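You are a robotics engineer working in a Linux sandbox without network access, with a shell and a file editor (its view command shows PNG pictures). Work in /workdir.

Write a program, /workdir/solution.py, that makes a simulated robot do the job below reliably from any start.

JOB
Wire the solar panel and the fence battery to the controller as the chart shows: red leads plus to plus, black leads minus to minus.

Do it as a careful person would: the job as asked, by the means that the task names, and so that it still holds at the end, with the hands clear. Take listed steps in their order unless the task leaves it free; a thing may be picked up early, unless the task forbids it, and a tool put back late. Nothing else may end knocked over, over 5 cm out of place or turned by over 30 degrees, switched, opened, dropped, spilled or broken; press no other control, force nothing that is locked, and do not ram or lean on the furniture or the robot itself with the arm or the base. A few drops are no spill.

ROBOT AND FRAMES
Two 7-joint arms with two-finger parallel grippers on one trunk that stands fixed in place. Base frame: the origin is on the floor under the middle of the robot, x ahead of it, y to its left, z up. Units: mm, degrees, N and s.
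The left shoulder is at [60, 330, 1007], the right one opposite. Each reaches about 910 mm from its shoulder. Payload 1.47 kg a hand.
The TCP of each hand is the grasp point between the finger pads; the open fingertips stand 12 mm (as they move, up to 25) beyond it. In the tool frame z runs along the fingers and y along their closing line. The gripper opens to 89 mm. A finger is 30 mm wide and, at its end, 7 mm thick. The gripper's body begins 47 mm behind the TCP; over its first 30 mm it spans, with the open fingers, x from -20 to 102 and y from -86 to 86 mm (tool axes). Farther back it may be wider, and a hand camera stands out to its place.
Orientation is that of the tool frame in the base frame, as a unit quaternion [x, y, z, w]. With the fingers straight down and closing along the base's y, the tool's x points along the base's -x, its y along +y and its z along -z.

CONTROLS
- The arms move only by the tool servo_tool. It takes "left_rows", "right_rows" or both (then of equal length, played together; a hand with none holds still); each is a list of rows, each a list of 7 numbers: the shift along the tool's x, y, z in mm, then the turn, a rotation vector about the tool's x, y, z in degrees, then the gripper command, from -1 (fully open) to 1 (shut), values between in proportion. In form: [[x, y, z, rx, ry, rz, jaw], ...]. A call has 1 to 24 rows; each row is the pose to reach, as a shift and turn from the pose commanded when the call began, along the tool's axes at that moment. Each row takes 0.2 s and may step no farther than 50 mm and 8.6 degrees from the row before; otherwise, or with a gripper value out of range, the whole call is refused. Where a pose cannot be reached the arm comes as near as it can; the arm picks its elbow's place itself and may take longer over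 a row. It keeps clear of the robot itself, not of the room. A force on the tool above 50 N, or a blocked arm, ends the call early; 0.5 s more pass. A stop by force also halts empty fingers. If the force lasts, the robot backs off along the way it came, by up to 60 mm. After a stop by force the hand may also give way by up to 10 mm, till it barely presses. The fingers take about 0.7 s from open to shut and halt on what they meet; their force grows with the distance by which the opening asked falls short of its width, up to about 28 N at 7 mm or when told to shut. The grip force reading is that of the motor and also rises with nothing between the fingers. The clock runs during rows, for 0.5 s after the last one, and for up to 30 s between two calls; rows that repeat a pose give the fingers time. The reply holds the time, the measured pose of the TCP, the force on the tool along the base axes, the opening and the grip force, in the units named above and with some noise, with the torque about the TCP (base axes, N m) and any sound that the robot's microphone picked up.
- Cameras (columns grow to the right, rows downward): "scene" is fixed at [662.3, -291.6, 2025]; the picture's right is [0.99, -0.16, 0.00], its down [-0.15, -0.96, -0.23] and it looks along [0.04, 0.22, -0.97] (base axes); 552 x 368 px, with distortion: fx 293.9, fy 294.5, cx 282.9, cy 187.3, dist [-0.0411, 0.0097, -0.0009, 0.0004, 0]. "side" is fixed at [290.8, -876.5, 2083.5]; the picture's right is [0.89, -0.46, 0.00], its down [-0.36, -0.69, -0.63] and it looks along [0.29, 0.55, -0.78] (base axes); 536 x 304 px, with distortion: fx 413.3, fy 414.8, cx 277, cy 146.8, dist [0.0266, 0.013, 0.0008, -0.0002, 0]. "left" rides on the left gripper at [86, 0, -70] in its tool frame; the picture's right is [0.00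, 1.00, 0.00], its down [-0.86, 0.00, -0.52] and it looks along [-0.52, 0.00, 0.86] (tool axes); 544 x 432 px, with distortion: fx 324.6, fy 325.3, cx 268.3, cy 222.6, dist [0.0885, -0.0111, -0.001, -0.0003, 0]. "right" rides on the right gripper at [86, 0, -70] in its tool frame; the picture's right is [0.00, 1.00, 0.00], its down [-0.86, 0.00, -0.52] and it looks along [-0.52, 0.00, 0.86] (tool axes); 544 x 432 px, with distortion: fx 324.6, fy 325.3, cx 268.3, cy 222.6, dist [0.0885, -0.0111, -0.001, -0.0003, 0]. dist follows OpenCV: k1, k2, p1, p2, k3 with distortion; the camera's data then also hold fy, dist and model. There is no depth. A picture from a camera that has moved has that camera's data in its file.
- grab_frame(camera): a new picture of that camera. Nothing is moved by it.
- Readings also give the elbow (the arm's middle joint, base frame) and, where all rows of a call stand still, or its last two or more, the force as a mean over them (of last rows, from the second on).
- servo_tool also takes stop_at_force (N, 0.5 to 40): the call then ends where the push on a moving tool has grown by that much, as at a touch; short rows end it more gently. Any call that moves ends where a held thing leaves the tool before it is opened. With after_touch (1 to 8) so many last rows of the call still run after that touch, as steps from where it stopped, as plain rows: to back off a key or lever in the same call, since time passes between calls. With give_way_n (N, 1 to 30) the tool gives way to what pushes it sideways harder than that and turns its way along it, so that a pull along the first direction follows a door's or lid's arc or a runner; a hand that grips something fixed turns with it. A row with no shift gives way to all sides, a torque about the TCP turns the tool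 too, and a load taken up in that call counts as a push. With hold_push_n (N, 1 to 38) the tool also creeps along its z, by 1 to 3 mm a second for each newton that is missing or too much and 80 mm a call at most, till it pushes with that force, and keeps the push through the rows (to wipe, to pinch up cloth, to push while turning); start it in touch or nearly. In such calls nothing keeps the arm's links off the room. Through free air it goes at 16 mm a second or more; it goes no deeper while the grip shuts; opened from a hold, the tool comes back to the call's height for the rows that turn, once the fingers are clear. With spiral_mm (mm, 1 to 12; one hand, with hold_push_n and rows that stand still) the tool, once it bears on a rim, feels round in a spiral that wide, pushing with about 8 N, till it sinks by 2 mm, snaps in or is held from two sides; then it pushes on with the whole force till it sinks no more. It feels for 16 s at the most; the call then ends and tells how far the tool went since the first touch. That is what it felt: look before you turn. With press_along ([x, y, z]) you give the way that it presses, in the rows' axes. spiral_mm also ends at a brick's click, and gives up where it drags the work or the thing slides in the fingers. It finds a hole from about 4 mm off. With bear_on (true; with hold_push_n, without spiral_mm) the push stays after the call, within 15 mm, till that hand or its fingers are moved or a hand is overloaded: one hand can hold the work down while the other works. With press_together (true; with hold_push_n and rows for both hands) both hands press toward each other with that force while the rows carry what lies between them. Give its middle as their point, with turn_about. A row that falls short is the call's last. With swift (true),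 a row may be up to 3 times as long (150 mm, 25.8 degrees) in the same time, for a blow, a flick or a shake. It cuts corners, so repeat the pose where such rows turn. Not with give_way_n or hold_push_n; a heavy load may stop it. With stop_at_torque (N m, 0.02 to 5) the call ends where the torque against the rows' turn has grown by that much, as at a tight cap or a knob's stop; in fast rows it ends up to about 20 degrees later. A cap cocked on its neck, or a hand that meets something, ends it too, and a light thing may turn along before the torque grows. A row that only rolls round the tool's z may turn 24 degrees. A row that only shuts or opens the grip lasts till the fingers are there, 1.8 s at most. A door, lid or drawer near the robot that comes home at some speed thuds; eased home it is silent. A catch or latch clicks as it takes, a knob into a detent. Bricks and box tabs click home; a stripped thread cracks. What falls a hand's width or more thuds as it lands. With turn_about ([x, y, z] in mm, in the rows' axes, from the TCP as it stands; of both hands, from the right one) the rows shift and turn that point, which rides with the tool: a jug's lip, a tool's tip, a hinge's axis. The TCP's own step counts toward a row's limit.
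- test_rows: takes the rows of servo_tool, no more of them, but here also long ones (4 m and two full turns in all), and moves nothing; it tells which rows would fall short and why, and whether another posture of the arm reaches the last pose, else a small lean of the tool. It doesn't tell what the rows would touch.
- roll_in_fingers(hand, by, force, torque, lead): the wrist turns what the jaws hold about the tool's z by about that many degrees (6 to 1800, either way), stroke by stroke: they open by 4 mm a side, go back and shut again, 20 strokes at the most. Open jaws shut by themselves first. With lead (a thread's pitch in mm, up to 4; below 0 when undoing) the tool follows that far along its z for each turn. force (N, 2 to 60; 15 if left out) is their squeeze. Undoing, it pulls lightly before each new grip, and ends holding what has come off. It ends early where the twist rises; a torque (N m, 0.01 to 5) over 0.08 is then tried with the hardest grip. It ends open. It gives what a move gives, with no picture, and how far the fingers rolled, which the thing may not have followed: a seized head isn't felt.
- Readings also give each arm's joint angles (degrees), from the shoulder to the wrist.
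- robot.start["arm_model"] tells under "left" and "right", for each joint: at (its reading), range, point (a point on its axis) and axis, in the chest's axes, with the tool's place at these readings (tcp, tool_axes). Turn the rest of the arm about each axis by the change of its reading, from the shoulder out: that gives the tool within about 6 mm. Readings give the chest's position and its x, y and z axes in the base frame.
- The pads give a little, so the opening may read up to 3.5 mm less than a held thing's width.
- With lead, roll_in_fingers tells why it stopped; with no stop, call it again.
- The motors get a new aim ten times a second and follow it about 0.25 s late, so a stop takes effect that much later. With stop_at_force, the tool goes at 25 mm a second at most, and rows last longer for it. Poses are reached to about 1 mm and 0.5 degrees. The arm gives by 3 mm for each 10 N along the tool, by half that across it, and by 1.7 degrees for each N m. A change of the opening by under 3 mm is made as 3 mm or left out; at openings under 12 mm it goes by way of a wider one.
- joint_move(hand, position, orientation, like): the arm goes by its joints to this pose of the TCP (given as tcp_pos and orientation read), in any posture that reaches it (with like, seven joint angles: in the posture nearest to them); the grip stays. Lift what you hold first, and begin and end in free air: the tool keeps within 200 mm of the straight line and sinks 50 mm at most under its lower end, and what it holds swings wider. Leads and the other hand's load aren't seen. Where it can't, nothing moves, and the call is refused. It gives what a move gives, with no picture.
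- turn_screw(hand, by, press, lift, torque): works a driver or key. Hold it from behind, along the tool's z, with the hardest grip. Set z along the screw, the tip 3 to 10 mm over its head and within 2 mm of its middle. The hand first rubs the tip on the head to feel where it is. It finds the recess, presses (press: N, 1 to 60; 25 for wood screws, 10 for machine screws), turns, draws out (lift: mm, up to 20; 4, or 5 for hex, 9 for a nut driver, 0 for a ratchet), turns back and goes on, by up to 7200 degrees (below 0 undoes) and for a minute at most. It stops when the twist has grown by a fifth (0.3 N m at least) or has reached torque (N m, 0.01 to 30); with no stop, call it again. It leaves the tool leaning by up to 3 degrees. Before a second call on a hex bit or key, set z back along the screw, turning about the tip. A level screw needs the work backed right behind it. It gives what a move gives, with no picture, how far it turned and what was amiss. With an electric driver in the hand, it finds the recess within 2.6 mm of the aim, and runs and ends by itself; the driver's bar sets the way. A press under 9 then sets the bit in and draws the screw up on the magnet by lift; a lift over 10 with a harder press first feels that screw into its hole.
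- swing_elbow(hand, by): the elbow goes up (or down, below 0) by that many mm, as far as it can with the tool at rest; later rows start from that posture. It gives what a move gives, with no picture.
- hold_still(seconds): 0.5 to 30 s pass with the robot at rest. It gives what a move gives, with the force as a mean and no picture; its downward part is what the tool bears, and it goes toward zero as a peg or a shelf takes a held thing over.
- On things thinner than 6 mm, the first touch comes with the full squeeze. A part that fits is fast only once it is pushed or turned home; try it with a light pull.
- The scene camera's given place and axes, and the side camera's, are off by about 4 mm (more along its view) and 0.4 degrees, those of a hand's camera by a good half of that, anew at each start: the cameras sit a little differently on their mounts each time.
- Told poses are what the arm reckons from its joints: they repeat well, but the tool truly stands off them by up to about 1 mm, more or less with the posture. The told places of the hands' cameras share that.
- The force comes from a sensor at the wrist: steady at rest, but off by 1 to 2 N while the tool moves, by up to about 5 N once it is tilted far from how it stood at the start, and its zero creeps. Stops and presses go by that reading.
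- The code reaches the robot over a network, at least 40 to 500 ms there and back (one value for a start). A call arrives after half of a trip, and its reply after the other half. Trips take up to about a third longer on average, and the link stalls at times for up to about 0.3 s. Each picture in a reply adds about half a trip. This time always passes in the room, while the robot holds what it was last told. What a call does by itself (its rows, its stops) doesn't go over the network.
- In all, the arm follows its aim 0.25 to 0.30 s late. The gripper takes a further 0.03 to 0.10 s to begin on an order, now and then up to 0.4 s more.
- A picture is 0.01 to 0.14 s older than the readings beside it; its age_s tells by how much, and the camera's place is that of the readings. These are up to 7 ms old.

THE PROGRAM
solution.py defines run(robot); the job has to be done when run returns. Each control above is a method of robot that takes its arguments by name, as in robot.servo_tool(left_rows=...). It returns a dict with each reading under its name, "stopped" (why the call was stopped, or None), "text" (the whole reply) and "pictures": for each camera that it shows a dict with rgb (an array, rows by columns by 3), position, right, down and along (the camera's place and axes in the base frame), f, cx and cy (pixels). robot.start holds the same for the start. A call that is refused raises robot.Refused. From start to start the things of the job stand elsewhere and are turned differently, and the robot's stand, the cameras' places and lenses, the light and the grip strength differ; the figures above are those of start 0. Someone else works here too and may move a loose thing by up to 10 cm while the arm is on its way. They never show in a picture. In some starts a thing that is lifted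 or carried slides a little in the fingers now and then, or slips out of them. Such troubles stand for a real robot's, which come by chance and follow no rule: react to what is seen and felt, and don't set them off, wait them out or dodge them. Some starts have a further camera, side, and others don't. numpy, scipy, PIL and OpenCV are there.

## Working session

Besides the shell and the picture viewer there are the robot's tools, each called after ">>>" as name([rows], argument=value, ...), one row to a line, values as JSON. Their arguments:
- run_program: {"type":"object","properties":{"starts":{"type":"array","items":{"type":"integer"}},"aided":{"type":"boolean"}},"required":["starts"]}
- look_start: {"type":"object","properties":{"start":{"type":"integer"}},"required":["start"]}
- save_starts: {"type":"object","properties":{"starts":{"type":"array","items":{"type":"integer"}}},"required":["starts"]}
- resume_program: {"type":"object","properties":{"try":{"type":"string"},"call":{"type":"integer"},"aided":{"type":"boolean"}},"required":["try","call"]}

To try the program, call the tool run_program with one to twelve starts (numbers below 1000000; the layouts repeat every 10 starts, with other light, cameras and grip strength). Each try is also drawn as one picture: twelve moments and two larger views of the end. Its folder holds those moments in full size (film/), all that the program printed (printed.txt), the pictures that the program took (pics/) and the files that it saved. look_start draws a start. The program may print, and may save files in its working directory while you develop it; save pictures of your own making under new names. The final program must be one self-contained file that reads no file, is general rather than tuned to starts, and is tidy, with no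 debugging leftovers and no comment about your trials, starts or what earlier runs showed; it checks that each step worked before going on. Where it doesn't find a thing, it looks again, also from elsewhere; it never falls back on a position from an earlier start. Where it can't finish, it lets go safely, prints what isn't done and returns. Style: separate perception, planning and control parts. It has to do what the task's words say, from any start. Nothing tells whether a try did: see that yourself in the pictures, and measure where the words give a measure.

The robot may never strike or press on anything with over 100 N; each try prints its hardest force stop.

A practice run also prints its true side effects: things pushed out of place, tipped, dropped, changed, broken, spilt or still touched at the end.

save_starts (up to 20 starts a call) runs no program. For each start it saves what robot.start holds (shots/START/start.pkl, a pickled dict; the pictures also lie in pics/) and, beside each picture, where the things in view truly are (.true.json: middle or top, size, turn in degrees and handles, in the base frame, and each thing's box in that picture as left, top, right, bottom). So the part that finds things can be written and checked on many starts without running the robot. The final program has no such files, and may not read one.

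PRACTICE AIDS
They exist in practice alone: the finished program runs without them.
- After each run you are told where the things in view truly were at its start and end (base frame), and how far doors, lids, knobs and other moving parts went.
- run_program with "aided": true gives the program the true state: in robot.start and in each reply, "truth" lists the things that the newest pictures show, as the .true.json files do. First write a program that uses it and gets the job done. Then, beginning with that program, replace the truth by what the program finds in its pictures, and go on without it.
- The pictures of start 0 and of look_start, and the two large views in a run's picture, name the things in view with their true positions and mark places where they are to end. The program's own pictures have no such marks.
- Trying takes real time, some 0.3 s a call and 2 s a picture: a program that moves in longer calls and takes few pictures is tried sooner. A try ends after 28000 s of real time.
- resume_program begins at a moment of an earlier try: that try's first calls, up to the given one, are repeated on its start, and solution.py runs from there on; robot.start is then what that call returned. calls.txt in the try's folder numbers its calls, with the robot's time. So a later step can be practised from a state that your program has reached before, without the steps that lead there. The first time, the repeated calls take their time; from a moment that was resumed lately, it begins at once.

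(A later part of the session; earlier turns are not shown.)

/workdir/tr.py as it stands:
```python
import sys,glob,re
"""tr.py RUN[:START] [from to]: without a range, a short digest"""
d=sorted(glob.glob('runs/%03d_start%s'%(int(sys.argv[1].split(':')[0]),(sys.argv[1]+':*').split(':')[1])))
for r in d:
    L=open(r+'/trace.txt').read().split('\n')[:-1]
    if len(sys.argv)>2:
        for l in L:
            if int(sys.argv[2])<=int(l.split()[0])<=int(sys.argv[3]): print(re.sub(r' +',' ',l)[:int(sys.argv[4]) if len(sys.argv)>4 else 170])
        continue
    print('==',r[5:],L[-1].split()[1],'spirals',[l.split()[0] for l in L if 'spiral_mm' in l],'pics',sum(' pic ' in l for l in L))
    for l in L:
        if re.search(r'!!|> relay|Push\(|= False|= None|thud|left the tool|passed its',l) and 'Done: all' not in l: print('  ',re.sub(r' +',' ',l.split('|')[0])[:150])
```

```bash
cd /workdir && ls && wc -l src/*.py && python tr.py 17 1 72 250
```

```text
build.sh
ctl.py
dev.py
ed.py
exp6.py
kin.py
kit.py
layouts.py
lm.py
mont.py
old
pics
rm.py
runs
shots
solution.py
src
start0
t2.py
t3.py
t4.py
t5.py
t6.py
t7.py
t8.py
t9.py
tdev.py
tplug.py
tpush.py
tr.py
view
x1.py
  213 src/a_parts.py
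  223 src/b_perception.py
  194 src/c_leads.py
  282 src/d_planning.py
  171 src/e_control.py
  341 src/f_job.py
 1424 total
 4 12s pic 1 survey H([509. 201. 928.] -15 50) q [ -91 56 103 152 -117 40 79]
 6 14s pic 2 survey H([530. 21. 929.] -25 50) q [ -50 52 91 133 -116 46 86]
 8 16s pic 3 survey H([ 450. 450. 1050.] 10 20) q [-117 65 129 132 -58 82 37]
 8 16s mount_error = [[-1.2 -0.2 -2. ], .] 
 10 18s pic 4 survey H([ 509. -231. 928.] 10 50) q [ -96 57 105 153 -116 42 80]
 12 20s pic 5 survey H([528. -51. 930.] 20 50) q [ -56 51 94 137 -116 48 90]
 14 23s pic 6 survey H([ 450. -450. 1050.] -10 20) q [-118 64 129 132 -57 81 37]
 14 23s mount_error = [[-1.1 -1.9 5. ], .] 
 14 23s find_devices = {panel:panel([705.9 244.3 771.9] -0.2), controller:controller([702. 39.8 777. ] 0.0)} 
 14 23s find_devices = {panel:panel([700.1 242.8 780. ] -0.5), controller:controller([700.1 40.4 780. ] 0.2)} 
 14 23s find_devices = {battery:battery([ 580.7 -105.4 780. ] 20.2), controller:controller([699.1 38.8 780. ] 0.0)} 
 17 28s pic 7 find_battery H([ 470. -148. 929.] 20 58) q [ -87 63 103 159 -134 46 90]
 17 28s tracked_battery = battery([ 579.8 -104.9 780. ] 20.1) | r[708, 582, 747]/-23 r[687, 532, 747]/-23 b[648, 369, 747]/36 b[679, 325, 747]/36 r[890, -188, 747]/-38 r[855, -229, 747]/-38 b[764, -425, 747]/37 b[797, -468, 747]/37 BAT[624, -88, 793]
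 17 28s battery_pushes = [Push(-90 -0.30 80), Push(0 0.00 90)] 
 19 31s pic 8 find_leads H([ 554. -349. 1018.] 0 33) q [-99 60 115 133 -76 61 46]
 21 34s pic 9 find_leads H([ 693. -349. 1015.] 0 33) q [-70 56 95 105 -77 60 41]
 21 34s find_leads = {red:L(P([ 853.5 -230. 749. ] -38 s1.20) P([ 887.9 -190. 749. ] -38 s1.20) s2.04), black:L(P([ 785.9 -461. 749. ] 38 s0.93) P([ 752.7 -419.4 749. ] 42 s0.92) s1.76)} | r[708, 582, 747]/-23 r[687, 532, 747]/-23 b[648, 369, 747]/36
 21 34s > relay red {red:L(P([ 853.5 -230. 749. ] -38 s1.20) P([ 887.9 -190. 749. ] -38 s1.20) s2.04), black:L(P([ 785.9 -461. 749. ] 38 s0.93) P([ 752.7 -419.4 749. ] 42 s0.92) s1.76)} 0
 21 34s cord_grasp = [G(H([ 788. -188. 772.] -28 20) 26), 7] 
 21 34s laying_place = [ 737. -338.8 742. ] 
 21 34s > take G(H([ 788. -188. 772.] -28 20) 26) 742.0
 24 48s . [ 788.9 -188.9 768.5] f [-1.1 0.7 1.5] w 25.7 stopped in row 13 (right hand): the force on the tool change
 25 48s . [ 788.7 -188.8 769.4] f [-1.2 0.7 0.9] w 25.7 
 26 50s . [ 788.7 -188.8 769.7] f [-1.2 0.8 1.6] w 3.2 
 26 50s take = -2.4 
 27 58s SHORT at H([ 787. -189. 958.] -28 13) q [ 6. 70. 64. 19. -70. 92. 50.] goal [H([ 789. -189. 880.] -28 20), H([ 789. -189. 1108.] -28 0), H([ 751. -345. 1108.] -24 0), H([ 751. -345. 1108.] -24 0), H([ 701. -345. 1059.] -24 0), H([ 568. -345. 
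 27 58s !! Setback at the controller's battery plus socket: the arm fell short of its goal
 27 58s > recover
 29 67s . [ 786.8 -188.1 774.2] f [-0.8 0.3 1.1] w 25.9 
 30 68s > check_sockets -1
 31 70s SHORT at H([ 786. -187. 962.] -28 14) q [ 6. 68. 50. 20. -56. 90. 49.] goal [H([ 787. -187. 1002.] -28 13)] ['right hand out of reach, approached as far as the arm can: row 4 (row 4: the arm is stretched; short by 20.0 mm and 0.0 degrees)', "
 34 76s pic 10 find_battery H([ 469. -145. 928.] 20 58) q [ -87 61 104 159 -132 46 90]
 34 76s tracked_battery = battery([ 579.8 -104.7 780. ] 20.2) | r[708, 582, 747]/-23 r[687, 532, 747]/-23 b[648, 369, 747]/36 b[679, 325, 747]/36 r[894, -190, 747]/-31 r[849, -230, 748]/-36~87 b[764, -425, 747]/37 b[797, -468, 747]/37 BAT[624, -88, 7
 34 76s battery_pushes = [Push(-90 -0.15 90), Push(0 -0.15 80)] 
 36 79s pic 11 find_leads H([ 553. -350. 1017.] 0 33) q [-99 60 115 133 -76 61 46]
 38 82s pic 12 find_leads H([ 693. -349. 1016.] -0 33) q [-70 56 95 105 -77 60 41]
 38 82s find_leads = {red:L(P([ 847.3 -231.8 749. ] -37 s1.21) P([ 892.3 -192.2 749. ] -32 s1.18) s2.10), black:L(P([ 785.1 -461.8 749. ] 40 s0.93) P([ 753.9 -418.6 749. ] 41 s0.92) s1.76)} | r[708, 582, 747]/-23 r[687, 532, 747]/-23 b[648, 369, 747]
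 38 82s > relay red {red:L(P([ 847.3 -231.8 749. ] -37 s1.21) P([ 892.3 -192.2 749. ] -32 s1.18) s2.10), black:L(P([ 785.1 -461.8 749. ] 40 s0.93) P([ 753.9 -418.6 749. ] 41 s0.92) s1.76)} 0
 38 82s cord_grasp = [G(H([ 790. -191. 772.] -30 20) 26), 6] 
 38 82s laying_place = [ 737. -353.6 742. ] 
 38 82s > take G(H([ 790. -191. 772.] -30 20) 26) 742.0
 41 96s . [ 790.4 -191. 768.4] f [-1.5 0.5 1.5] w 25.7 stopped in row 13 (right hand): the force on the tool change
 42 96s . [ 790.5 -190.8 769.3] f [-0.8 0.3 0.7] w 25.7 
 43 98s . [ 790.4 -190.9 769.3] f [-1. 0.5 1.5] w 3.5 
 43 98s take = -2.8 
 44 106s SHORT at H([ 791. -191. 950.] -30 14) q [ 4. 71. 66. 22. -72. 91. 53.] goal [H([ 790. -191. 879.] -30 20), H([ 790. -191. 1116.] -30 0), H([ 751. -359. 1116.] -23 0), H([ 751. -359. 1116.] -23 0), H([ 700. -359. 1065.] -23 0), H([ 564. -359.
 44 106s !! Setback at the controller's battery plus socket: the arm fell short of its goal
 44 106s > recover
 46 114s . [ 789.9 -190.4 773.2] f [-0.5 0.1 0.9] w 25.7 
 47 116s > check_sockets -1
 48 117s SHORT at H([ 788. -189. 960.] -30 14) q [ 5. 70. 63. 21. -69. 92. 52.] goal [H([ 789. -190. 1002.] -30 14)] ['right hand out of reach, approached as far as the arm can: row 4 (row 4: the arm is stretched; short by 21.0 mm and 0.0 degrees)', 
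 51 123s pic 13 find_battery H([ 469. -144. 929.] 20 58) q [ -86 62 103 159 -133 46 90]
 51 123s tracked_battery = battery([ 579.8 -104.7 780. ] 20.2) | r[708, 582, 747]/-23 r[687, 532, 747]/-23 b[648, 369, 747]/36 b[679, 325, 747]/36 r[867, -184, 747]/-16 r[847, -221, 748]/-4~85 b[764, -425, 747]/37 b[797, -468, 747]/37 BAT[624, -88, 7
 51 123s battery_pushes = [Push(-90 0.00 110), Push(0 -0.30 60)] 
 53 126s pic 14 find_leads H([ 553. -350. 1017.] 0 33) q [-99 61 115 133 -76 62 46]
 55 130s pic 15 find_leads H([ 693. -350. 1016.] 0 33) q [-71 56 95 105 -77 59 41]
 55 130s find_leads = {red:L(P([ 864.7 -186.2 749. ] -16 s1.13) P([ 845.7 -222.8 749. ] -8 s0.93) s1.90), black:L(P([ 786.7 -460.6 749. ] 38 s0.96) P([ 753.1 -419. 749. ] 40 s0.94) s1.78)} | r[708, 582, 747]/-23 r[687, 532, 747]/-23 b[648, 369, 747]/
 55 130s > relay red {red:L(P([ 864.7 -186.2 749. ] -16 s1.13) P([ 845.7 -222.8 749. ] -8 s0.93) s1.90), black:L(P([ 786.7 -460.6 749. ] 38 s0.96) P([ 753.1 -419. 749. ] 40 s0.94) s1.78)} 0
 55 130s cord_grasp = [G(H([ 694. -191. 773.] 115 35) 26), 26] 
 55 130s laying_place = [ 737. -368.6 742. ] 
 55 130s > take G(H([ 694. -191. 773.] 115 35) 26) 742.0
 56 137s SHORT at H([ 693. -197. 1016.] 110 35) q [-12. 72. 96. 21. -52. 112. -87.] goal [H([ 693. -350. 1016.] 0 33), H([ 694. -191. 1016.] 115 35), H([ 694. -191. 892.] 115 35)] ['right hand out of reach, approached as far as the arm can: row 18 (r
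 56 137s !! Setback at the controller's battery plus socket: the arm fell short of its goal
 56 137s > recover
 56 137s > check_sockets -1
 59 144s pic 16 find_battery H([ 469. -145. 927.] 21 58) q [ -86 62 103 159 -133 46 90]
 59 144s tracked_battery = battery([ 579.6 -105.2 780. ] 20.2) | r[708, 582, 747]/-23 r[687, 532, 747]/-23 b[648, 369, 747]/36 b[679, 325, 747]/36 r[867, -184, 747]/-16 r[847, -221, 748]/-4~85 b[764, -425, 747]/37 b[797, -468, 747]/37 BAT[624, -88, 7
 59 144s battery_pushes = [Push(-90 -0.15 90), Push(0 -0.15 80)] 
 61 147s pic 17 find_leads H([ 552. -350. 1016.] -0 33) q [-99 60 115 133 -75 62 47]
 63 150s pic 18 find_leads H([ 694. -350. 1016.] 0 33) q [-70 56 95 105 -77 59 40]
 63 150s find_leads = {red:L(P([ 864.5 -186.2 749. ] -16 s1.14) P([ 845.3 -224.4 749. ] -12 s0.94) s1.91), black:L(P([ 752.7 -419.4 749. ] 42 s0.95) P([ 787.1 -460.6 749. ] 38 s0.94) s1.78)} | r[708, 582, 747]/-23 r[687, 532, 747]/-23 b[648, 369, 747
 63 150s > relay red {red:L(P([ 864.5 -186.2 749. ] -16 s1.14) P([ 845.3 -224.4 749. ] -12 s0.94) s1.91), black:L(P([ 752.7 -419.4 749. ] 42 s0.95) P([ 787.1 -460.6 749. ] 38 s0.94) s1.78)} 0
 63 150s cord_grasp = [G(H([ 693. -191. 773.] 115 35) 26), 26] 
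 63 150s laying_place = [ 736.8 -354.1 742. ] 
 63 150s > take G(H([ 693. -191. 773.] 115 35) 26) 742.0
 64 157s SHORT at H([ 692. -197. 1015.] 111 35) q [-14. 72. 94. 23. -49. 111. -87.] goal [H([ 694. -350. 1016.] 0 33), H([ 693. -191. 1016.] 115 35), H([ 693. -191. 892.] 115 35)] ['right hand out of reach, approached as far as the arm can: row 18 (r
 64 157s !! Setback at the controller's battery plus socket: the arm fell short of its goal
 64 157s > recover
 64 157s > check_sockets -1
 67 164s pic 19 find_battery H([ 470. -145. 929.] 20 58) q [ -86 61 104 159 -132 46 90]
 67 164s tracked_battery = battery([ 579.9 -104.7 780. ] 20.0) | r[708, 582, 747]/-23 r[687, 532, 747]/-23 b[648, 369, 747]/36 b[679, 325, 747]/36 r[867, -184, 747]/-16 r[847, -221, 748]/-4~85 b[764, -425, 747]/37 b[797, -468, 747]/37 BAT[624, -88, 7
 67 164s battery_pushes = [Push(-90 -0.30 80), Push(0 0.00 90)] 
 69 167s pic 20 find_leads H([ 553. -350. 1016.] 0 33) q [-99 60 115 133 -75 61 46]
 71 171s pic 21 find_leads H([ 693. -350. 1017.] -0 33) q [-71 56 95 105 -78 59 41]
 71 171s find_leads = {red:L(P([ 864.3 -186.2 749. ] -16 s1.13) P([ 845.7 -222.8 749. ] -6 s0.93) s1.89), black:L(P([ 786.7 -460.6 749. ] 38 s0.96) P([ 753.1 -419. 749. ] 42 s0.93) s1.79)} | r[708, 582, 747]/-23 r[687, 532, 747]/-23 b[648, 369, 747]/
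 71 171s > relay red {red:L(P([ 864.3 -186.2 749. ] -16 s1.13) P([ 845.7 -222.8 749. ] -6 s0.93) s1.89), black:L(P([ 786.7 -460.6 749. ] 38 s0.96) P([ 753.1 -419. 749. ] 42 s0.93) s1.79)} 0
 71 171s cord_grasp = [G(H([ 693. -191. 773.] 115 35) 26), 26] 
 71 171s laying_place = [ 737.2 -338.6 742. ] 
 71 171s > take G(H([ 693. -191. 773.] 115 35) 26) 742.0
 72 178s SHORT at H([ 693. -198. 1016.] 111 35) q [-12. 71. 94. 20. -50. 112. -88.] goal [H([ 693. -350. 1017.] -0 33), H([ 693. -191. 1017.] 115 35), H([ 693. -191. 892.] 115 35)] ['right hand out of reach, approached as far as the arm can: row 18 (
 72 178s !! Setback at the controller's battery plus socket: the arm fell short of its goal
 72 178s > recover
```

```bash
cd /workdir && cat src/a_parts.py src/b_perception.py
```

```text
"""Wire the solar panel and the fence battery to the charge controller.

The parts, in order: dimensions and geometry, perception (pictures to poses),
planning (poses to grasps, pushes and paths), control (arm motions) and the job.
Lengths are in mm, angles in degrees, forces in N, all in the robot's base frame.
"""
import itertools
from dataclasses import dataclass

import cv2
import numpy as np
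from scipy.spatial.transform import Rotation

# ============================================================================
# Dimensions and geometry
# ============================================================================

UP = np.array([0.0, 0.0, 1.0])
LEFT, RIGHT = 1, -1

SOCKET_HEIGHT = 38.0        # of every socket's axis over the bench
SOCKET_PITCH = 45.0         # plus (red disc, on the left) to minus (black disc)
CONTROLLER_PAIR = 52.5      # from the controller's middle to that of either socket pair
BATTERY_SIZE = (98.0, 151.0, 106.0)
PLUG_WIDTH = 14.0
PLUG_NOSE = 13.0            # from a plug's middle to the front of its body
PLUG_TIP = 27.0             # ... to the tip of its pin, and back to the end of its boot
CORD_WIDTH = 4.5
CORD_LENGTH = 345.0
CORD_STEP = 7.5             # between the points that describe a cord

CAMERA_PLACE = np.array([86.0, 0.0, -70.0])     # in the tool frame
CAMERA_TILT = 31.0                              # tool tilt at which the camera looks straight down
FULL_OPENING = 89.0


def direction(heading):
    """The level unit vector of a heading, or of each in an array."""
    angle = np.radians(heading)
    return np.stack([np.cos(angle), np.sin(angle), np.zeros_like(angle)], axis=-1)


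def heading_of(vector):
    return np.degrees(np.arctan2(vector[..., 1], vector[..., 0]))


def wrapped(angle):
    return (angle + 180.0) % 360.0 - 180.0


def level_frame(heading):
    return np.column_stack([direction(heading), direction(heading + 90.0), UP])


def level_distance(a, b):
    return np.linalg.norm((np.asarray(a) - b)[..., :2], axis=-1)


def at_height(point, height):
    return np.array([point[0], point[1], height])


def grid_points(xs, ys, z=0.0):
    return np.array([(x, y, z) for x in xs for y in ys], float)


def tool_frame(heading, tilt):
    """The tool's axes with its camera side toward a heading and the fingers tilted that way from straight down."""
    ahead, angle = direction(heading), np.radians(tilt)
    x, z = ahead * np.cos(angle) + UP * np.sin(angle), ahead * np.sin(angle) - UP * np.cos(angle)
    return np.column_stack([x, np.cross(z, x), z])


def make_boxes(*extents):
    """Boxes from (x0, x1, y0, y1, z0, z1), each as its middle and three half axes."""
    spans = np.array(extents, float).reshape(-1, 3, 2)
    halves = np.abs(spans[..., 1] - spans[..., 0]) / 2
    return np.concatenate([spans.mean(axis=2)[:, None], halves[:, None] * np.eye(3)], axis=1)


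def placed(boxes, origin, frame):
    moved = boxes @ frame.T
    moved[:, 0] += origin
    return moved


def corners(boxes):
    signs = np.array(list(itertools.product((-1, 1), repeat=3)))
    return boxes[:, :1] + signs @ boxes[:, 1:]


def box_gaps(first, second):
    """For each of the first boxes its least gap to the second ones, by separating axes; below 0 they overlap."""
    a, b = np.broadcast_arrays(first[:, None], second[None])
    crossed = np.cross(a[:, :, 1:, None], b[:, :, None, 1:]).reshape(*a.shape[:2], 9, 3)
    axes = np.concatenate([a[:, :, 1:], b[:, :, 1:], crossed], axis=2)
    axes /= np.linalg.norm(axes, axis=-1, keepdims=True) + 1e-9
    along = np.abs(np.concatenate([a[:, :, :1] - b[:, :, :1], a[:, :, 1:], b[:, :, 1:]], axis=2)
                   @ axes.swapaxes(2, 3))
    return (along[:, :, 0] - along[:, :, 1:].sum(axis=2)).max(axis=-1).min(axis=1)


def point_gaps(points, boxes):
    """The distance of each point (rows) from each box (columns)."""
    halves = np.linalg.norm(boxes[:, 1:], axis=-1)
    local = np.einsum('nbj,bij->nbi', points[:, None] - boxes[:, 0], boxes[:, 1:]) / halves
    return np.linalg.norm(np.maximum(np.abs(local) - halves, 0), axis=-1)


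def fingertip_reach(opening):
    """How far the fingertips stand beyond the TCP."""
    return 25.0 - 12.5 * (max(opening - 31.0, 0.0) / 58.0) ** 2


def hand_boxes(opening):
    """The hand's shape in the tool frame; the four finger boxes come first."""
    inner, tip = opening / 2, fingertip_reach(opening)
    fingers, links = [], []
    for side in (1, -1):
        fingers += [(-15, 15, side * inner, side * (inner + 7), tip - 10, tip),
                    (-16, 16, side * inner, side * (inner + 15), tip - 45, tip - 10)]
    for spread, low, high in ((31, -20, -28), (42, -28, -36), (52, -36, -65)):
        half = min(inner + spread, 86)
        links.append((-16, 16, -half, half, high, low))
    return make_boxes(*fingers, *links, (-30, 30, -52, 52, -80, -47), (-60, 40, -52, 52, -250, -80),
                      (65, 104, -18, 18, -95, -47))


DEVICE_SHAPES = {   # x into the socket face, y to the left of its middle, z from the bench
    'controller': make_boxes((0, 90, -111, 111, 0, 90), (25, 65, -130, 130, 0, 8)),
    'panel': make_boxes((0, 60, -56, 56, 0, 90), (10, 50, -75, 75, 0, 8), (50, 115, -78, 78, 0, 90),
                        (115, 180, -78, 78, 0, 150), (180, 250, -78, 78, 0, 215)),
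    'battery': make_boxes((0, BATTERY_SIZE[0], -BATTERY_SIZE[1] / 2, BATTERY_SIZE[1] / 2, 0, BATTERY_SIZE[2])),
}
PLUG_SHAPE = make_boxes((-15, PLUG_NOSE, -7, 7, -7, 7), (-PLUG_TIP, PLUG_TIP, -4, 4, -4, 4))


@dataclass
class HandPose:
    """A place of the TCP, with the heading and tilt of tool_frame."""
    tcp: np.ndarray
    heading: float
    tilt: float

    @property
    def frame(self):
        return tool_frame(self.heading, self.tilt)

    def shifted(self, shift):
        return HandPose(self.tcp + shift, self.heading, self.tilt)

    def at_height(self, height):
        return HandPose(at_height(self.tcp, height), self.heading, self.tilt)


@dataclass
class Plug:
    """A plug's middle, and the heading in which its pin points."""
    middle: np.ndarray
    heading: float
    score: float = 0.0

    @property
    def boot(self):
        return self.middle - PLUG_TIP * direction(self.heading)

    @property
    def boxes(self):
        return placed(PLUG_SHAPE, self.middle, level_frame(self.heading))


@dataclass
class Lead:
    """The plugs of a lead that lie loose, and its cord as a row of points from the first one."""
    plugs: list
    cord: np.ndarray
    score: float = 0.0

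    @property
    def points(self):
        tips = [plug.middle + k * direction(plug.heading) for plug in self.plugs for k in (-12, 8, 24)]
        return np.vstack([self.cord, *tips])


@dataclass
class Socket:
    """The mouth of a socket, and the heading in which a plug goes in."""
    mouth: np.ndarray
    heading: float
    colour: str

    @property
    def seated_plug(self):
        return Plug(self.mouth - PLUG_NOSE * direction(self.heading), self.heading)


@dataclass
class Device:
    """A box with sockets: the middle of its socket face at their height, and the heading into it."""
    kind: str
    face: np.ndarray
    heading: float

    @property
    def boxes(self):
        return placed(DEVICE_SHAPES[self.kind], self.face - SOCKET_HEIGHT * UP, level_frame(self.heading))

    def socket(self, colour, pair=0):
        """The plus (red) or minus (black) socket; on the controller, of its LEFT or RIGHT pair."""
        offset = pair * CONTROLLER_PAIR + (0.5 if colour == 'red' else -0.5) * SOCKET_PITCH
        return Socket(self.face + offset * direction(self.heading + 90.0), self.heading, colour)


# ============================================================================
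# Perception
# ============================================================================

class View:
    """A hand camera's picture, the colour cues drawn from it and what the fingers hide."""

    def __init__(self, picture, tcp, tool, opening, mount_error):
        self.tcp, self.tool = tcp, tool
        self.position = picture['position'] + tool @ mount_error
        self.axes = np.array([picture['right'], picture['down'], picture['along']], float)
        self.axes /= np.linalg.norm(self.axes, axis=1, keepdims=True)
        self.focal = np.array([picture['f'], picture.get('fy', picture['f'])])
        self.centre = np.array([picture['cx'], picture['cy']])
        self.distortion = np.array(picture.get('dist', np.zeros(5)), float)
        r, g, b = cv2.split(cv2.GaussianBlur(np.asarray(picture['rgb'], np.float32), (0, 0), 0.6))
        total = r + g + b + 30
        self.light = np.log(np.maximum(r, np.maximum(g, b)) + 10)
        self.red = (r - np.maximum(g, b)) / total
        self.yellow = (np.minimum(r, g) - b) / total
        self.green = (g - r) / total
        self.clear = np.ones_like(r)
        self.clear = self.clear_of(placed(hand_boxes(opening)[:4], tcp, tool))

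    def project(self, points):
        local = (points - self.position) @ self.axes.T
        plane = np.clip(local[..., :2] / np.maximum(local[..., 2:], 1.0), -1.5, 1.5)
        x, y = plane[..., 0], plane[..., 1]
        k1, k2, p1, p2, k3 = self.distortion
        r2 = x * x + y * y
        radial = 1 + r2 * (k1 + r2 * (k2 + r2 * k3))
        bent = np.stack([x * radial + 2 * p1 * x * y + p2 * (r2 + 2 * x * x),
                         y * radial + 2 * p2 * x * y + p1 * (r2 + 2 * y * y)], axis=-1)
        return bent * self.focal + self.centre

    def point_at(self, pixel, height):
        """Where a pixel's ray meets a level plane."""
        plane = ((np.asarray(pixel, float) - self.centre) / self.focal).reshape(1, 1, 2)
        ray = np.append(cv2.undistortPoints(plane, np.eye(3), self.distortion).ravel(), 1.0) @ self.axes
        return self.position + ray * (height - self.position[2]) / ray[2]

    def sample(self, points, *images):
        """The images' values where an array (rows, columns, 3) of points shows; 0 outside the picture."""
        pixels = self.project(points).astype(np.float32)
        return [cv2.remap(image, pixels, None, cv2.INTER_LINEAR) for image in images]

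    def clear_of(self, boxes):
        """A mask that is 1 where neither the fingers nor these boxes show."""
        clear = self.clear.copy()
        for outline in self.project(corners(boxes)):
            cv2.fillConvexPoly(clear, cv2.convexHull(np.round(outline).astype(np.int32)), 0)
        return cv2.erode(clear, np.ones((3, 3)), borderValue=0)

    def blobs(self, mask, least):
        """The middles of a mask's patches of at least so many pixels, the largest first."""
        _, _, stats, middles = cv2.connectedComponentsWithStats((mask & (self.clear > 0)).astype(np.uint8))
        areas = stats[1:, cv2.CC_STAT_AREA]
        return [middles[1 + i] for i in np.argsort(-areas) if areas[i] >= least]


def spread(poses, local):
    """Model points at each of many poses (x, y, z, heading): an array (poses, points, 3)."""
    ahead, left = direction(poses[:, 3])[:, None], direction(poses[:, 3] + 90.0)[:, None]
    return poses[:, None, :3] + local[:, :1] * ahead + local[:, 1:2] * left + local[:, 2:] * UP


def best_pose(score, pose, steps, counts):
    """The best of a grid of poses around one, with so many steps to each side, and its score."""
    offsets = [step * np.arange(-count, count + 1) for step, count in zip(steps, counts)]
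    poses = np.asarray(pose, float) + np.stack(np.meshgrid(*offsets), axis=-1).reshape(-1, len(steps))
    scores = score(poses)
    return poses[scores.argmax()], scores.max()


def polished(score, pose, steps, rounds=3):
    """A pose refined on ever finer grids, and its score; a step of 0 keeps that coordinate."""
    steps = np.array(steps, float)
    value = -np.inf
    for _ in range(rounds):
        for _ in range(8):
            before = value
            pose, value = best_pose(score, pose, steps, np.where(steps > 0, 2, 0))
            if value <= before:
                break
        steps /= 2
    return pose, value


def outline(*edges):
    """Points along straight edges (start, end, outward normal, count), and the normal at each."""
    points = np.vstack([np.linspace(start, end, count) for start, end, _, count in edges])
    normals = np.vstack([np.tile(normal, (count, 1)) for _, _, normal, count in edges])
    return points, normals.astype(float)


# ---- The camera's place on its mount ---------------------------------------

OPEN_FINGER_EDGES = outline(*[edge for s in (1, -1) for edge in (
    ((16, s * 47, 11.7), (16, s * 50, 11.7), (0, 0, 1), 6),
    ((16, s * 51.4, 10), (16, s * 51.4, 1), (0, s, 0), 6),
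    ((11, s * 44.4, 11), (-9, s * 44.4, 11), (0, -s, 0), 6),
    ((-14, s * 44.4, 6), (-14, s * 44.4, -13), (0, -s, 0), 6))])


def mount_error(views):
    """How far the camera truly sits from its told place (tool frame), from where the open fingers show."""
    points, normals = OPEN_FINGER_EDGES

    def scorer(band):
        def score(errors):
            total = 0.0
            for view in views:
                inner, outer = (view.sample(view.tcp + (points + k * band * normals - errors[:, None]) @ view.tool.T,
                                            view.light)[0] for k in (-1, 1))
                total += np.tanh(np.abs(outer - inner) / 0.5).mean(axis=1)
            return total / len(views)
        return score

    error, _ = best_pose(scorer(1.5), np.zeros(3), (1, 1, 1), (8, 8, 8))
    return polished(scorer(0.6), error, (0.5, 0.5, 0.5))


# ---- Sockets and devices ---------------------------------------------------

DISC_RADIUS = 13.0
DISC_RIM = np.array([(0, np.sin(a), np.cos(a)) for a in np.radians(np.arange(30, 331, 20))])
PAIR_DISCS = (('red', SOCKET_PITCH / 2), ('black', -SOCKET_PITCH / 2))


def disc_score(views, discs, band):
    """A score, 0 to 1, for poses of a face: how clearly the rims of its discs show."""
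    def score(poses):
        total = 0.0
        for view, (colour, offset) in itertools.product(views, discs):
            cue = view.red / 0.15 if colour == 'red' else view.light / -0.45
            (inner, seen_in), (outer, seen_out) = (
                view.sample(spread(poses, DISC_RIM * (DISC_RADIUS + k * band) + (0, offset, 0)), cue, view.clear)
                for k in (-1, 1))
            total += (np.tanh(inner - outer) * seen_in * seen_out).mean(axis=1)
        return total / (len(views) * len(discs))
    return score


def socket_pairs(view, heights):
    """The poses (x, y, z, heading) of all red discs in a view that have a black one to their right."""
    coarse, fine = disc_score([view], PAIR_DISCS, 3.5), disc_score([view], PAIR_DISCS, 1.5)
    pairs = []
    for pixel in view.blobs(view.red > 0.15, 40)[:20]:
        poses = np.array([[*(view.point_at(pixel, z) - PAIR_DISCS[0][1] * direction(heading + 90.0)), heading]
                          for z in heights for heading in np.arange(-180.0, 180.0, 5.0)])
        facing = np.einsum('ij,ij->i', poses[:, :3] - view.position, direction(poses[:, 3])) > 30
        pose, _ = polished(coarse, poses[(coarse(poses) * facing).argmax()], (1.5, 1.5, 0, 3), 2)
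        pose, value = polished(fine, pose, (0.8, 0.8, 0, 1.5), 2)
        if value > 0.55:
            pairs.append((value, pose))
    return [pose for _, pose in sorted(pairs, key=lambda pair: -pair[0])]


def device_behind(view, pose):
    """The device that a socket pair belongs to, told by its colours; None if they are unclear."""
    def colours(points):
        return view.sample(spread(pose[None], np.array(points, float)), view.yellow, view.green, view.clear)

    yellow, _, seen = colours([(0, y, z) for y in (-45, 0, 45) for z in (-22, -10, 5)])
    if np.median(yellow) > 0.1:
        return Device('battery', pose[:3], pose[3])
    greens = {}
    for pair in (LEFT, 0, RIGHT):
        _, green, seen = colours([(x, y - pair * 100, 50) for x in (6, 12, 18) for y in (-12, 0, 12)])
        greens[pair] = np.median(green) > 0.05 if seen.min() > 0.5 else None
    if greens[0] is None or (greens[0] and bool(greens[LEFT]) == bool(greens[RIGHT])):
        return None
    if not greens[0]:
        return Device('panel', pose[:3], pose[3])
    pair = LEFT if greens[LEFT] else RIGHT
    return Device('controller', pose[:3] - pair * CONTROLLER_PAIR * direction(pose[3] + 90.0), pose[3])


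def fitted_device(device, views, free_height=False):
    """A device's pose refined on all its discs in several views."""
    pairs = (LEFT, RIGHT) if device.kind == 'controller' else (0,)
    discs = [(colour, pair * CONTROLLER_PAIR + offset) for pair in pairs for colour, offset in PAIR_DISCS]
    pose = [*device.face, device.heading]
    for band, size in ((3.5, 2.0), (2.5, 1.0), (1.5, 0.8)):
        pose, _ = polished(disc_score(views, discs, band), pose, (size, size, size * free_height, size))
    return Device(device.kind, pose[:3], pose[3])


def find_devices(views, heights):
    """The devices that the views show, by kind. Given several socket heights to try, it measures that too."""
    found = {}
    for view in views:
        for pose in socket_pairs(view, heights):
            device = device_behind(view, pose)
            if device is not None:
                found.setdefault(device.kind, device)
    return {kind: fitted_device(device, views, len(heights) > 1) for kind, device in found.items()}


def find_socket(view, socket):
    """A free socket's pose refined from a near view; None if it is not about where it should be."""
    discs = [(socket.colour, 0.0)]
    pose, _ = best_pose(disc_score([view], discs, 3.0), [*socket.mouth, socket.heading], (1.5, 2, 0, 0), (5, 6, 0, 0))
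    pose, value = polished(disc_score([view], discs, 1.5), pose, (0.8, 0.8, 0, 0))
    return Socket(pose[:3], socket.heading, socket.colour) if value > 0.45 else None


def tracked_battery(view, battery):
    """The battery found again near where it stood, also with plugs in its sockets; None if it is not there."""
    discs = disc_score([view], PAIR_DISCS, 3.5)

    def score(poses):
        beside = spread(poses, np.array([(0, y, z) for y in (-45, 45) for z in (-12, 5)], float))
        return discs(poses) * (np.median(view.sample(beside, view.yellow)[0], axis=1) > 0.08)

    for count in (4, 52):
        pose, value = max((best_pose(score, [*battery.face, battery.heading + turn], (2.5, 2.5, 0, 0),
                                     (count, count, 0, 0)) for turn in np.arange(-40.0, 41.0, 10.0)),
                          key=lambda result: result[1])
        found = fitted_device(Device('battery', pose[:3], pose[3]), [view])
        if value > 0.3 and disc_score([view], PAIR_DISCS, 1.5)(np.array([[*found.face, found.heading]]))[0] > 0.45:
            return found
    return None
```

```bash
cd /workdir && cat src/c_leads.py
```

```text
# ---- Plugs and cords -------------------------------------------------------

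CELL = 1.5
BODY_EDGES = outline(*[edge for s in (1, -1) for edge in (
    ((-13, s * 7, 0), (11, s * 7, 0), (0, s, 0), 10),
    ((PLUG_NOSE, s * 3.5, 0), (PLUG_NOSE, s * 5, 0), (1, 0, 0), 3),
    ((-15, s * 5.5, 0), (-15, s * 5.5, 0), (-1, 0, 0), 1))])
BOOT_EDGES = outline(*[((-17, s * 4.2, 0), (-26, s * 3.2, 0), (0, s, 0), 4) for s in (1, -1)])
PIN_EDGES = outline(*[((16, s * 2, 0), (25, s * 2, 0), (0, s, 0), 4) for s in (1, -1)])
NOSE_EDGES = outline(*[edge for s in (1, -1) for edge in (
    ((PLUG_NOSE, s * 3, 5.5), (PLUG_NOSE, s * 5, 5.5), (1, 0, 0), 4),
    ((PLUG_NOSE - 2, s * 7, 5.5), (PLUG_NOSE - 4, s * 7, 5.5), (0, s, 0), 2),
    ((PLUG_NOSE + 3, s * 2, 0), (PLUG_TIP - 1, s * 2, 0), (0, s, 0), 5))])
PAST_NOSE_EDGES = outline(*[edge for s in (1, -1) for edge in (
    ((PLUG_NOSE + 2.5, s * 7, 5.5), (PLUG_NOSE + 6, s * 7, 5.5), (0, s, 0), 3),
    ((PLUG_TIP + 2, s * 2, 0), (PLUG_TIP + 5, s * 2, 0), (0, s, 0), 3))])
SEATED_EDGES = outline(*[edge for s in (1, -1) for edge in (
    ((-13, s * 7, 3), (2, s * 7, 3), (0, s, 0), 6),
    ((-19, s * 4, 0), (-26, s * 3.2, 0), (0, s, 0), 3))])


def edge_marks(view, poses, edges, lift=0.0, by_colour=False, band=1.2):
    """For each pose and edge point, up to 1: how clearly an edge, or a red one, shows there."""
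    points, normals = edges
    inner, middle, outer = (view.sample(spread(poses, points + lift * UP + k * band * normals),
                                        view.red if by_colour else view.light)[0] for k in (-1, 0, 1))
    return np.tanh((inner - outer) / 0.12 if by_colour else (np.abs(inner - middle) + np.abs(middle - outer)) / 0.5)


def plug_score(view, colour):
    """A score for poses of a lying plug: a clear outline round an even top, which its shadow lacks."""
    red = colour == 'red'
    top = grid_points(np.linspace(-11, 9, 8), np.linspace(-3, 3, 5), PLUG_WIDTH / 2)

    def score(poses):
        points, normals = BODY_EDGES
        outward = spread(poses, normals) - poses[:, None, :3]
        faces_camera = ((view.position - spread(poses, points)) * outward).sum(axis=-1) > 0
        body = np.maximum(edge_marks(view, poses, BODY_EDGES, 6, red),
                          edge_marks(view, poses, BODY_EDGES, -5.5, red) * faces_camera)
        marks = np.hstack([body, edge_marks(view, poses, BOOT_EDGES, 0, red), edge_marks(view, poses, PIN_EDGES)])
        uneven = np.ptp(view.sample(spread(poses, top), view.light)[0].reshape(len(poses), 8, 5), axis=2)
        return marks.mean(axis=1) - 0.3 * np.tanh(uneven / 0.5).mean(axis=1)
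    return score


def raised_marks(view, middles, frame, edges, band):
    """For each supposed middle of a plug off the bench, 0 to 1: how clearly these of its edges show, dark or lit."""
    points, normals = edges
    inner, outer = (np.array(view.sample(middles[:, None] + (points + k * band * normals) @ frame.T,
                                         view.light, view.red)) for k in (-1, 1))
    light, red = np.abs(inner - outer)
    return np.tanh(light / 0.35 + red / 0.2).mean(axis=1)


def held_plug_offset(view, middle, frame):
    """How far a held plug sits ahead and to the left of its supposed middle; None if its nose does not show."""
    def score(offsets):
        middles = middle + offsets @ frame.T
        return (raised_marks(view, middles, frame, NOSE_EDGES, 1.0)
                - 0.6 * raised_marks(view, middles, frame, PAST_NOSE_EDGES, 1.0) - 0.006 * np.abs(offsets[:, 0]))

    offset, value = best_pose(score, np.zeros(3), (0.5, 0.5, 0), (26, 5, 0))
    return offset if value > 0.25 else None


def seated_score(view, socket):
    frame = level_frame(socket.heading)

    def score(offsets):
        return raised_marks(view, socket.seated_plug.middle + offsets @ frame.T, frame, SEATED_EDGES, 1.6)

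    return best_pose(score, np.zeros(3), (1, 0.7, 0), (4, 6, 0))[1]


def plug_is_seated(view, socket):
    """Whether a plug stands in a socket."""
    return seated_score(view, socket) > 0.47


class BenchMap:
    """A view redrawn as from straight above, with an 'ink' that marks thin things of one colour."""

    def __init__(self, view, colour, bench, front, obstacles, seated, area):
        self.view, self.colour, self.bench, self.front = view, colour, bench, front
        self.seated = [self.apparent(plug) for plug in seated]
        self.origin = np.array([area[0], area[2]], float)
        x, y = np.meshgrid(np.arange(area[0], area[1], CELL), np.arange(area[2], area[3], CELL), indexing='ij')
        light, red, self.clear = view.sample(np.dstack([x, y, np.full_like(x, bench + 6)]),
                                             view.light, view.red, view.clear_of(obstacles))
        brush = cv2.getStructuringElement(cv2.MORPH_ELLIPSE, (23, 23))
        ink = np.tanh(np.maximum(cv2.morphologyEx(red, cv2.MORPH_TOPHAT, brush) - 0.04, 0) / 0.12)
        if colour == 'black':
            ink = (1 - ink) * np.tanh(cv2.morphologyEx(light, cv2.MORPH_BLACKHAT, brush) / 0.5)
        self.ink = ink * self.clear

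    def apparent(self, plug):
        """Where a plug above the bench shows on the map."""
        middle = self.view.point_at(self.view.project(plug.middle), self.bench + PLUG_WIDTH / 2)
        return Plug(middle, plug.heading)

    def values(self, image, points):
        cells = ((points[..., :2] - self.origin) / CELL)[..., ::-1].astype(np.float32)
        return cv2.remap(image, np.ascontiguousarray(cells), None, cv2.INTER_LINEAR)

    def stroke_end(self, poses):
        """A score for poses of a plug: ink on its body and cord, and none beside or ahead of it."""
        def ink(points):
            return self.values(self.ink, spread(poses, points))

        ahead = 36 * direction(np.linspace(-65.0, 65.0, 19))
        return (ink(grid_points((-10, -3, 4, 10), (-4, 0, 4))).mean(axis=1)
                + 0.4 * ink(grid_points((-22, -32, -42), (0,))).mean(axis=1)
                - 0.3 * ink(grid_points((-8, 6), (-15, 15))).mean(axis=1) - 0.6 * ink(ahead).max(axis=1))

    def plugs(self, most=6):
        """The likeliest lying plugs, the best first."""
        cells = np.argwhere(cv2.blur(self.ink, (7, 7))[::2, ::2] > 0.35)
        cells = cells[self.origin[0] + 2 * CELL * cells[:, 0] > self.front][:30000]
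        if not len(cells):
            return []
        spots = np.column_stack([self.origin + 2 * CELL * cells, np.full(len(cells), self.bench + PLUG_WIDTH / 2)])
        headings = np.arange(-180.0, 180.0, 15.0)
        answers = np.array([self.stroke_end(np.column_stack([spots, np.full(len(spots), heading)]))
                            for heading in headings])
        best, outline_score, found = answers.max(axis=0), plug_score(self.view, self.colour), []
        for plug in self.seated:
            best[level_distance(spots, plug.middle) < 25] = 0

        def score(poses):
            return outline_score(poses) + 0.25 * self.stroke_end(poses)

        while len(found) < most and best.max() > 0.45:
            k = best.argmax()
            best[level_distance(spots, spots[k]) < 20] = 0
            pose, _ = best_pose(score, [*spots[k], headings[answers[:, k].argmax()]], (1.6, 1.6, 0, 7), (8, 8, 0, 3))
            pose, value = polished(score, pose, (0.8, 0.8, 0, 3), 2)
            found.append(Plug(pose[:3], wrapped(pose[3]), float(value)))
        found.sort(key=lambda plug: -plug.score)
        return [plug for k, plug in enumerate(found)
                if all(level_distance(plug.middle, better.middle) > 13 for better in found[:k])]

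    def cord(self, plug, length, goal=None):
        """The cord followed from a plug's boot, to another plug if one is given, and how well it shows."""
        turns = np.array([-24.0, -14.0, -7.0, 0.0, 7.0, 14.0, 24.0])
        paths = at_height(plug.boot, self.bench + CORD_WIDTH / 2)[None, None]
        headings, scores = np.array([plug.heading + 180.0]), np.zeros(1)
        count, ends = int(length / CORD_STEP), []
        for step in range(count + (0 if goal is None else 4)):
            parent = np.repeat(np.arange(len(paths)), len(turns))
            turn = np.tile(turns, len(paths))
            headings = headings[parent] + turn
            tips = paths[parent, -1] + CORD_STEP * direction(headings)
            probes = spread(np.column_stack([tips, headings]),
                            np.array([(x, y, 0.0) for x in (-4, 0) for y in (0, -7, 7)]))
            ink, seen = self.values(self.ink, probes), self.values(self.clear, probes).mean(axis=1)
            scores = scores[parent] + ink @ np.tile([0.5, -0.2, -0.2], 2) + 0.15 * (1 - seen) - (turn / 45) ** 2
            ranks = scores.copy()
            if goal is not None:
                miss = level_distance(tips, goal.boot)
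                ranks -= 0.3 * np.maximum(miss - CORD_STEP * (count + 2 - step), 0)
            order = np.argsort(-ranks)
            cells = np.column_stack([tips[order, :2] // 4, headings[order] % 360 // 12])
            keep = order[np.sort(np.unique(cells, axis=0, return_index=True)[1])[:400]]
            paths = np.concatenate([paths[parent[keep]], tips[keep, None]], axis=1)
            headings, scores = headings[keep], scores[keep]
            if goal is not None and step >= count - 6:
                closed = scores - 0.4 * miss[keep] - 0.05 * np.abs(wrapped(headings - goal.heading))
                ends.append((closed.max() / (step + 1), paths[closed.argmax()]))
        value, path = max(ends, key=lambda end: end[0]) if ends else (scores[0] / count, paths[0])
        return path, value

    def lead(self, anchor=None):
        """The likeliest lead, or None: two loose plugs that a cord joins, or one joined to a seated anchor plug."""
        plugs = [plug for plug in self.plugs() if plug.score > 0.45][:4]
        leads = []
        for loose in itertools.combinations(plugs, 2 if anchor is None else 1):
            goal = loose[1] if anchor is None else self.apparent(anchor)
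            if level_distance(loose[0].boot, goal.boot) < CORD_LENGTH:
                cord, value = self.cord(loose[0], CORD_LENGTH, goal)
                leads.append(Lead(list(loose), cord, value + np.mean([plug.score for plug in loose])))
        return max(leads, key=lambda lead: lead.score, default=None)

    def partial_lead(self, anchor=None):
        """The likeliest lead whose one end does not show, or None: a cord from a loose plug or from the anchor."""
        if anchor is not None:
            cord, value = self.cord(self.apparent(anchor), CORD_LENGTH)
            return Lead([], cord[::-1], value)
        leads = []
        for plug in [plug for plug in self.plugs() if plug.score > 0.55][:3]:
            cord, value = self.cord(plug, CORD_LENGTH)
            leads.append(Lead([plug], cord, value + plug.score - 0.7))
        return max(leads, key=lambda lead: lead.score, default=None)
```

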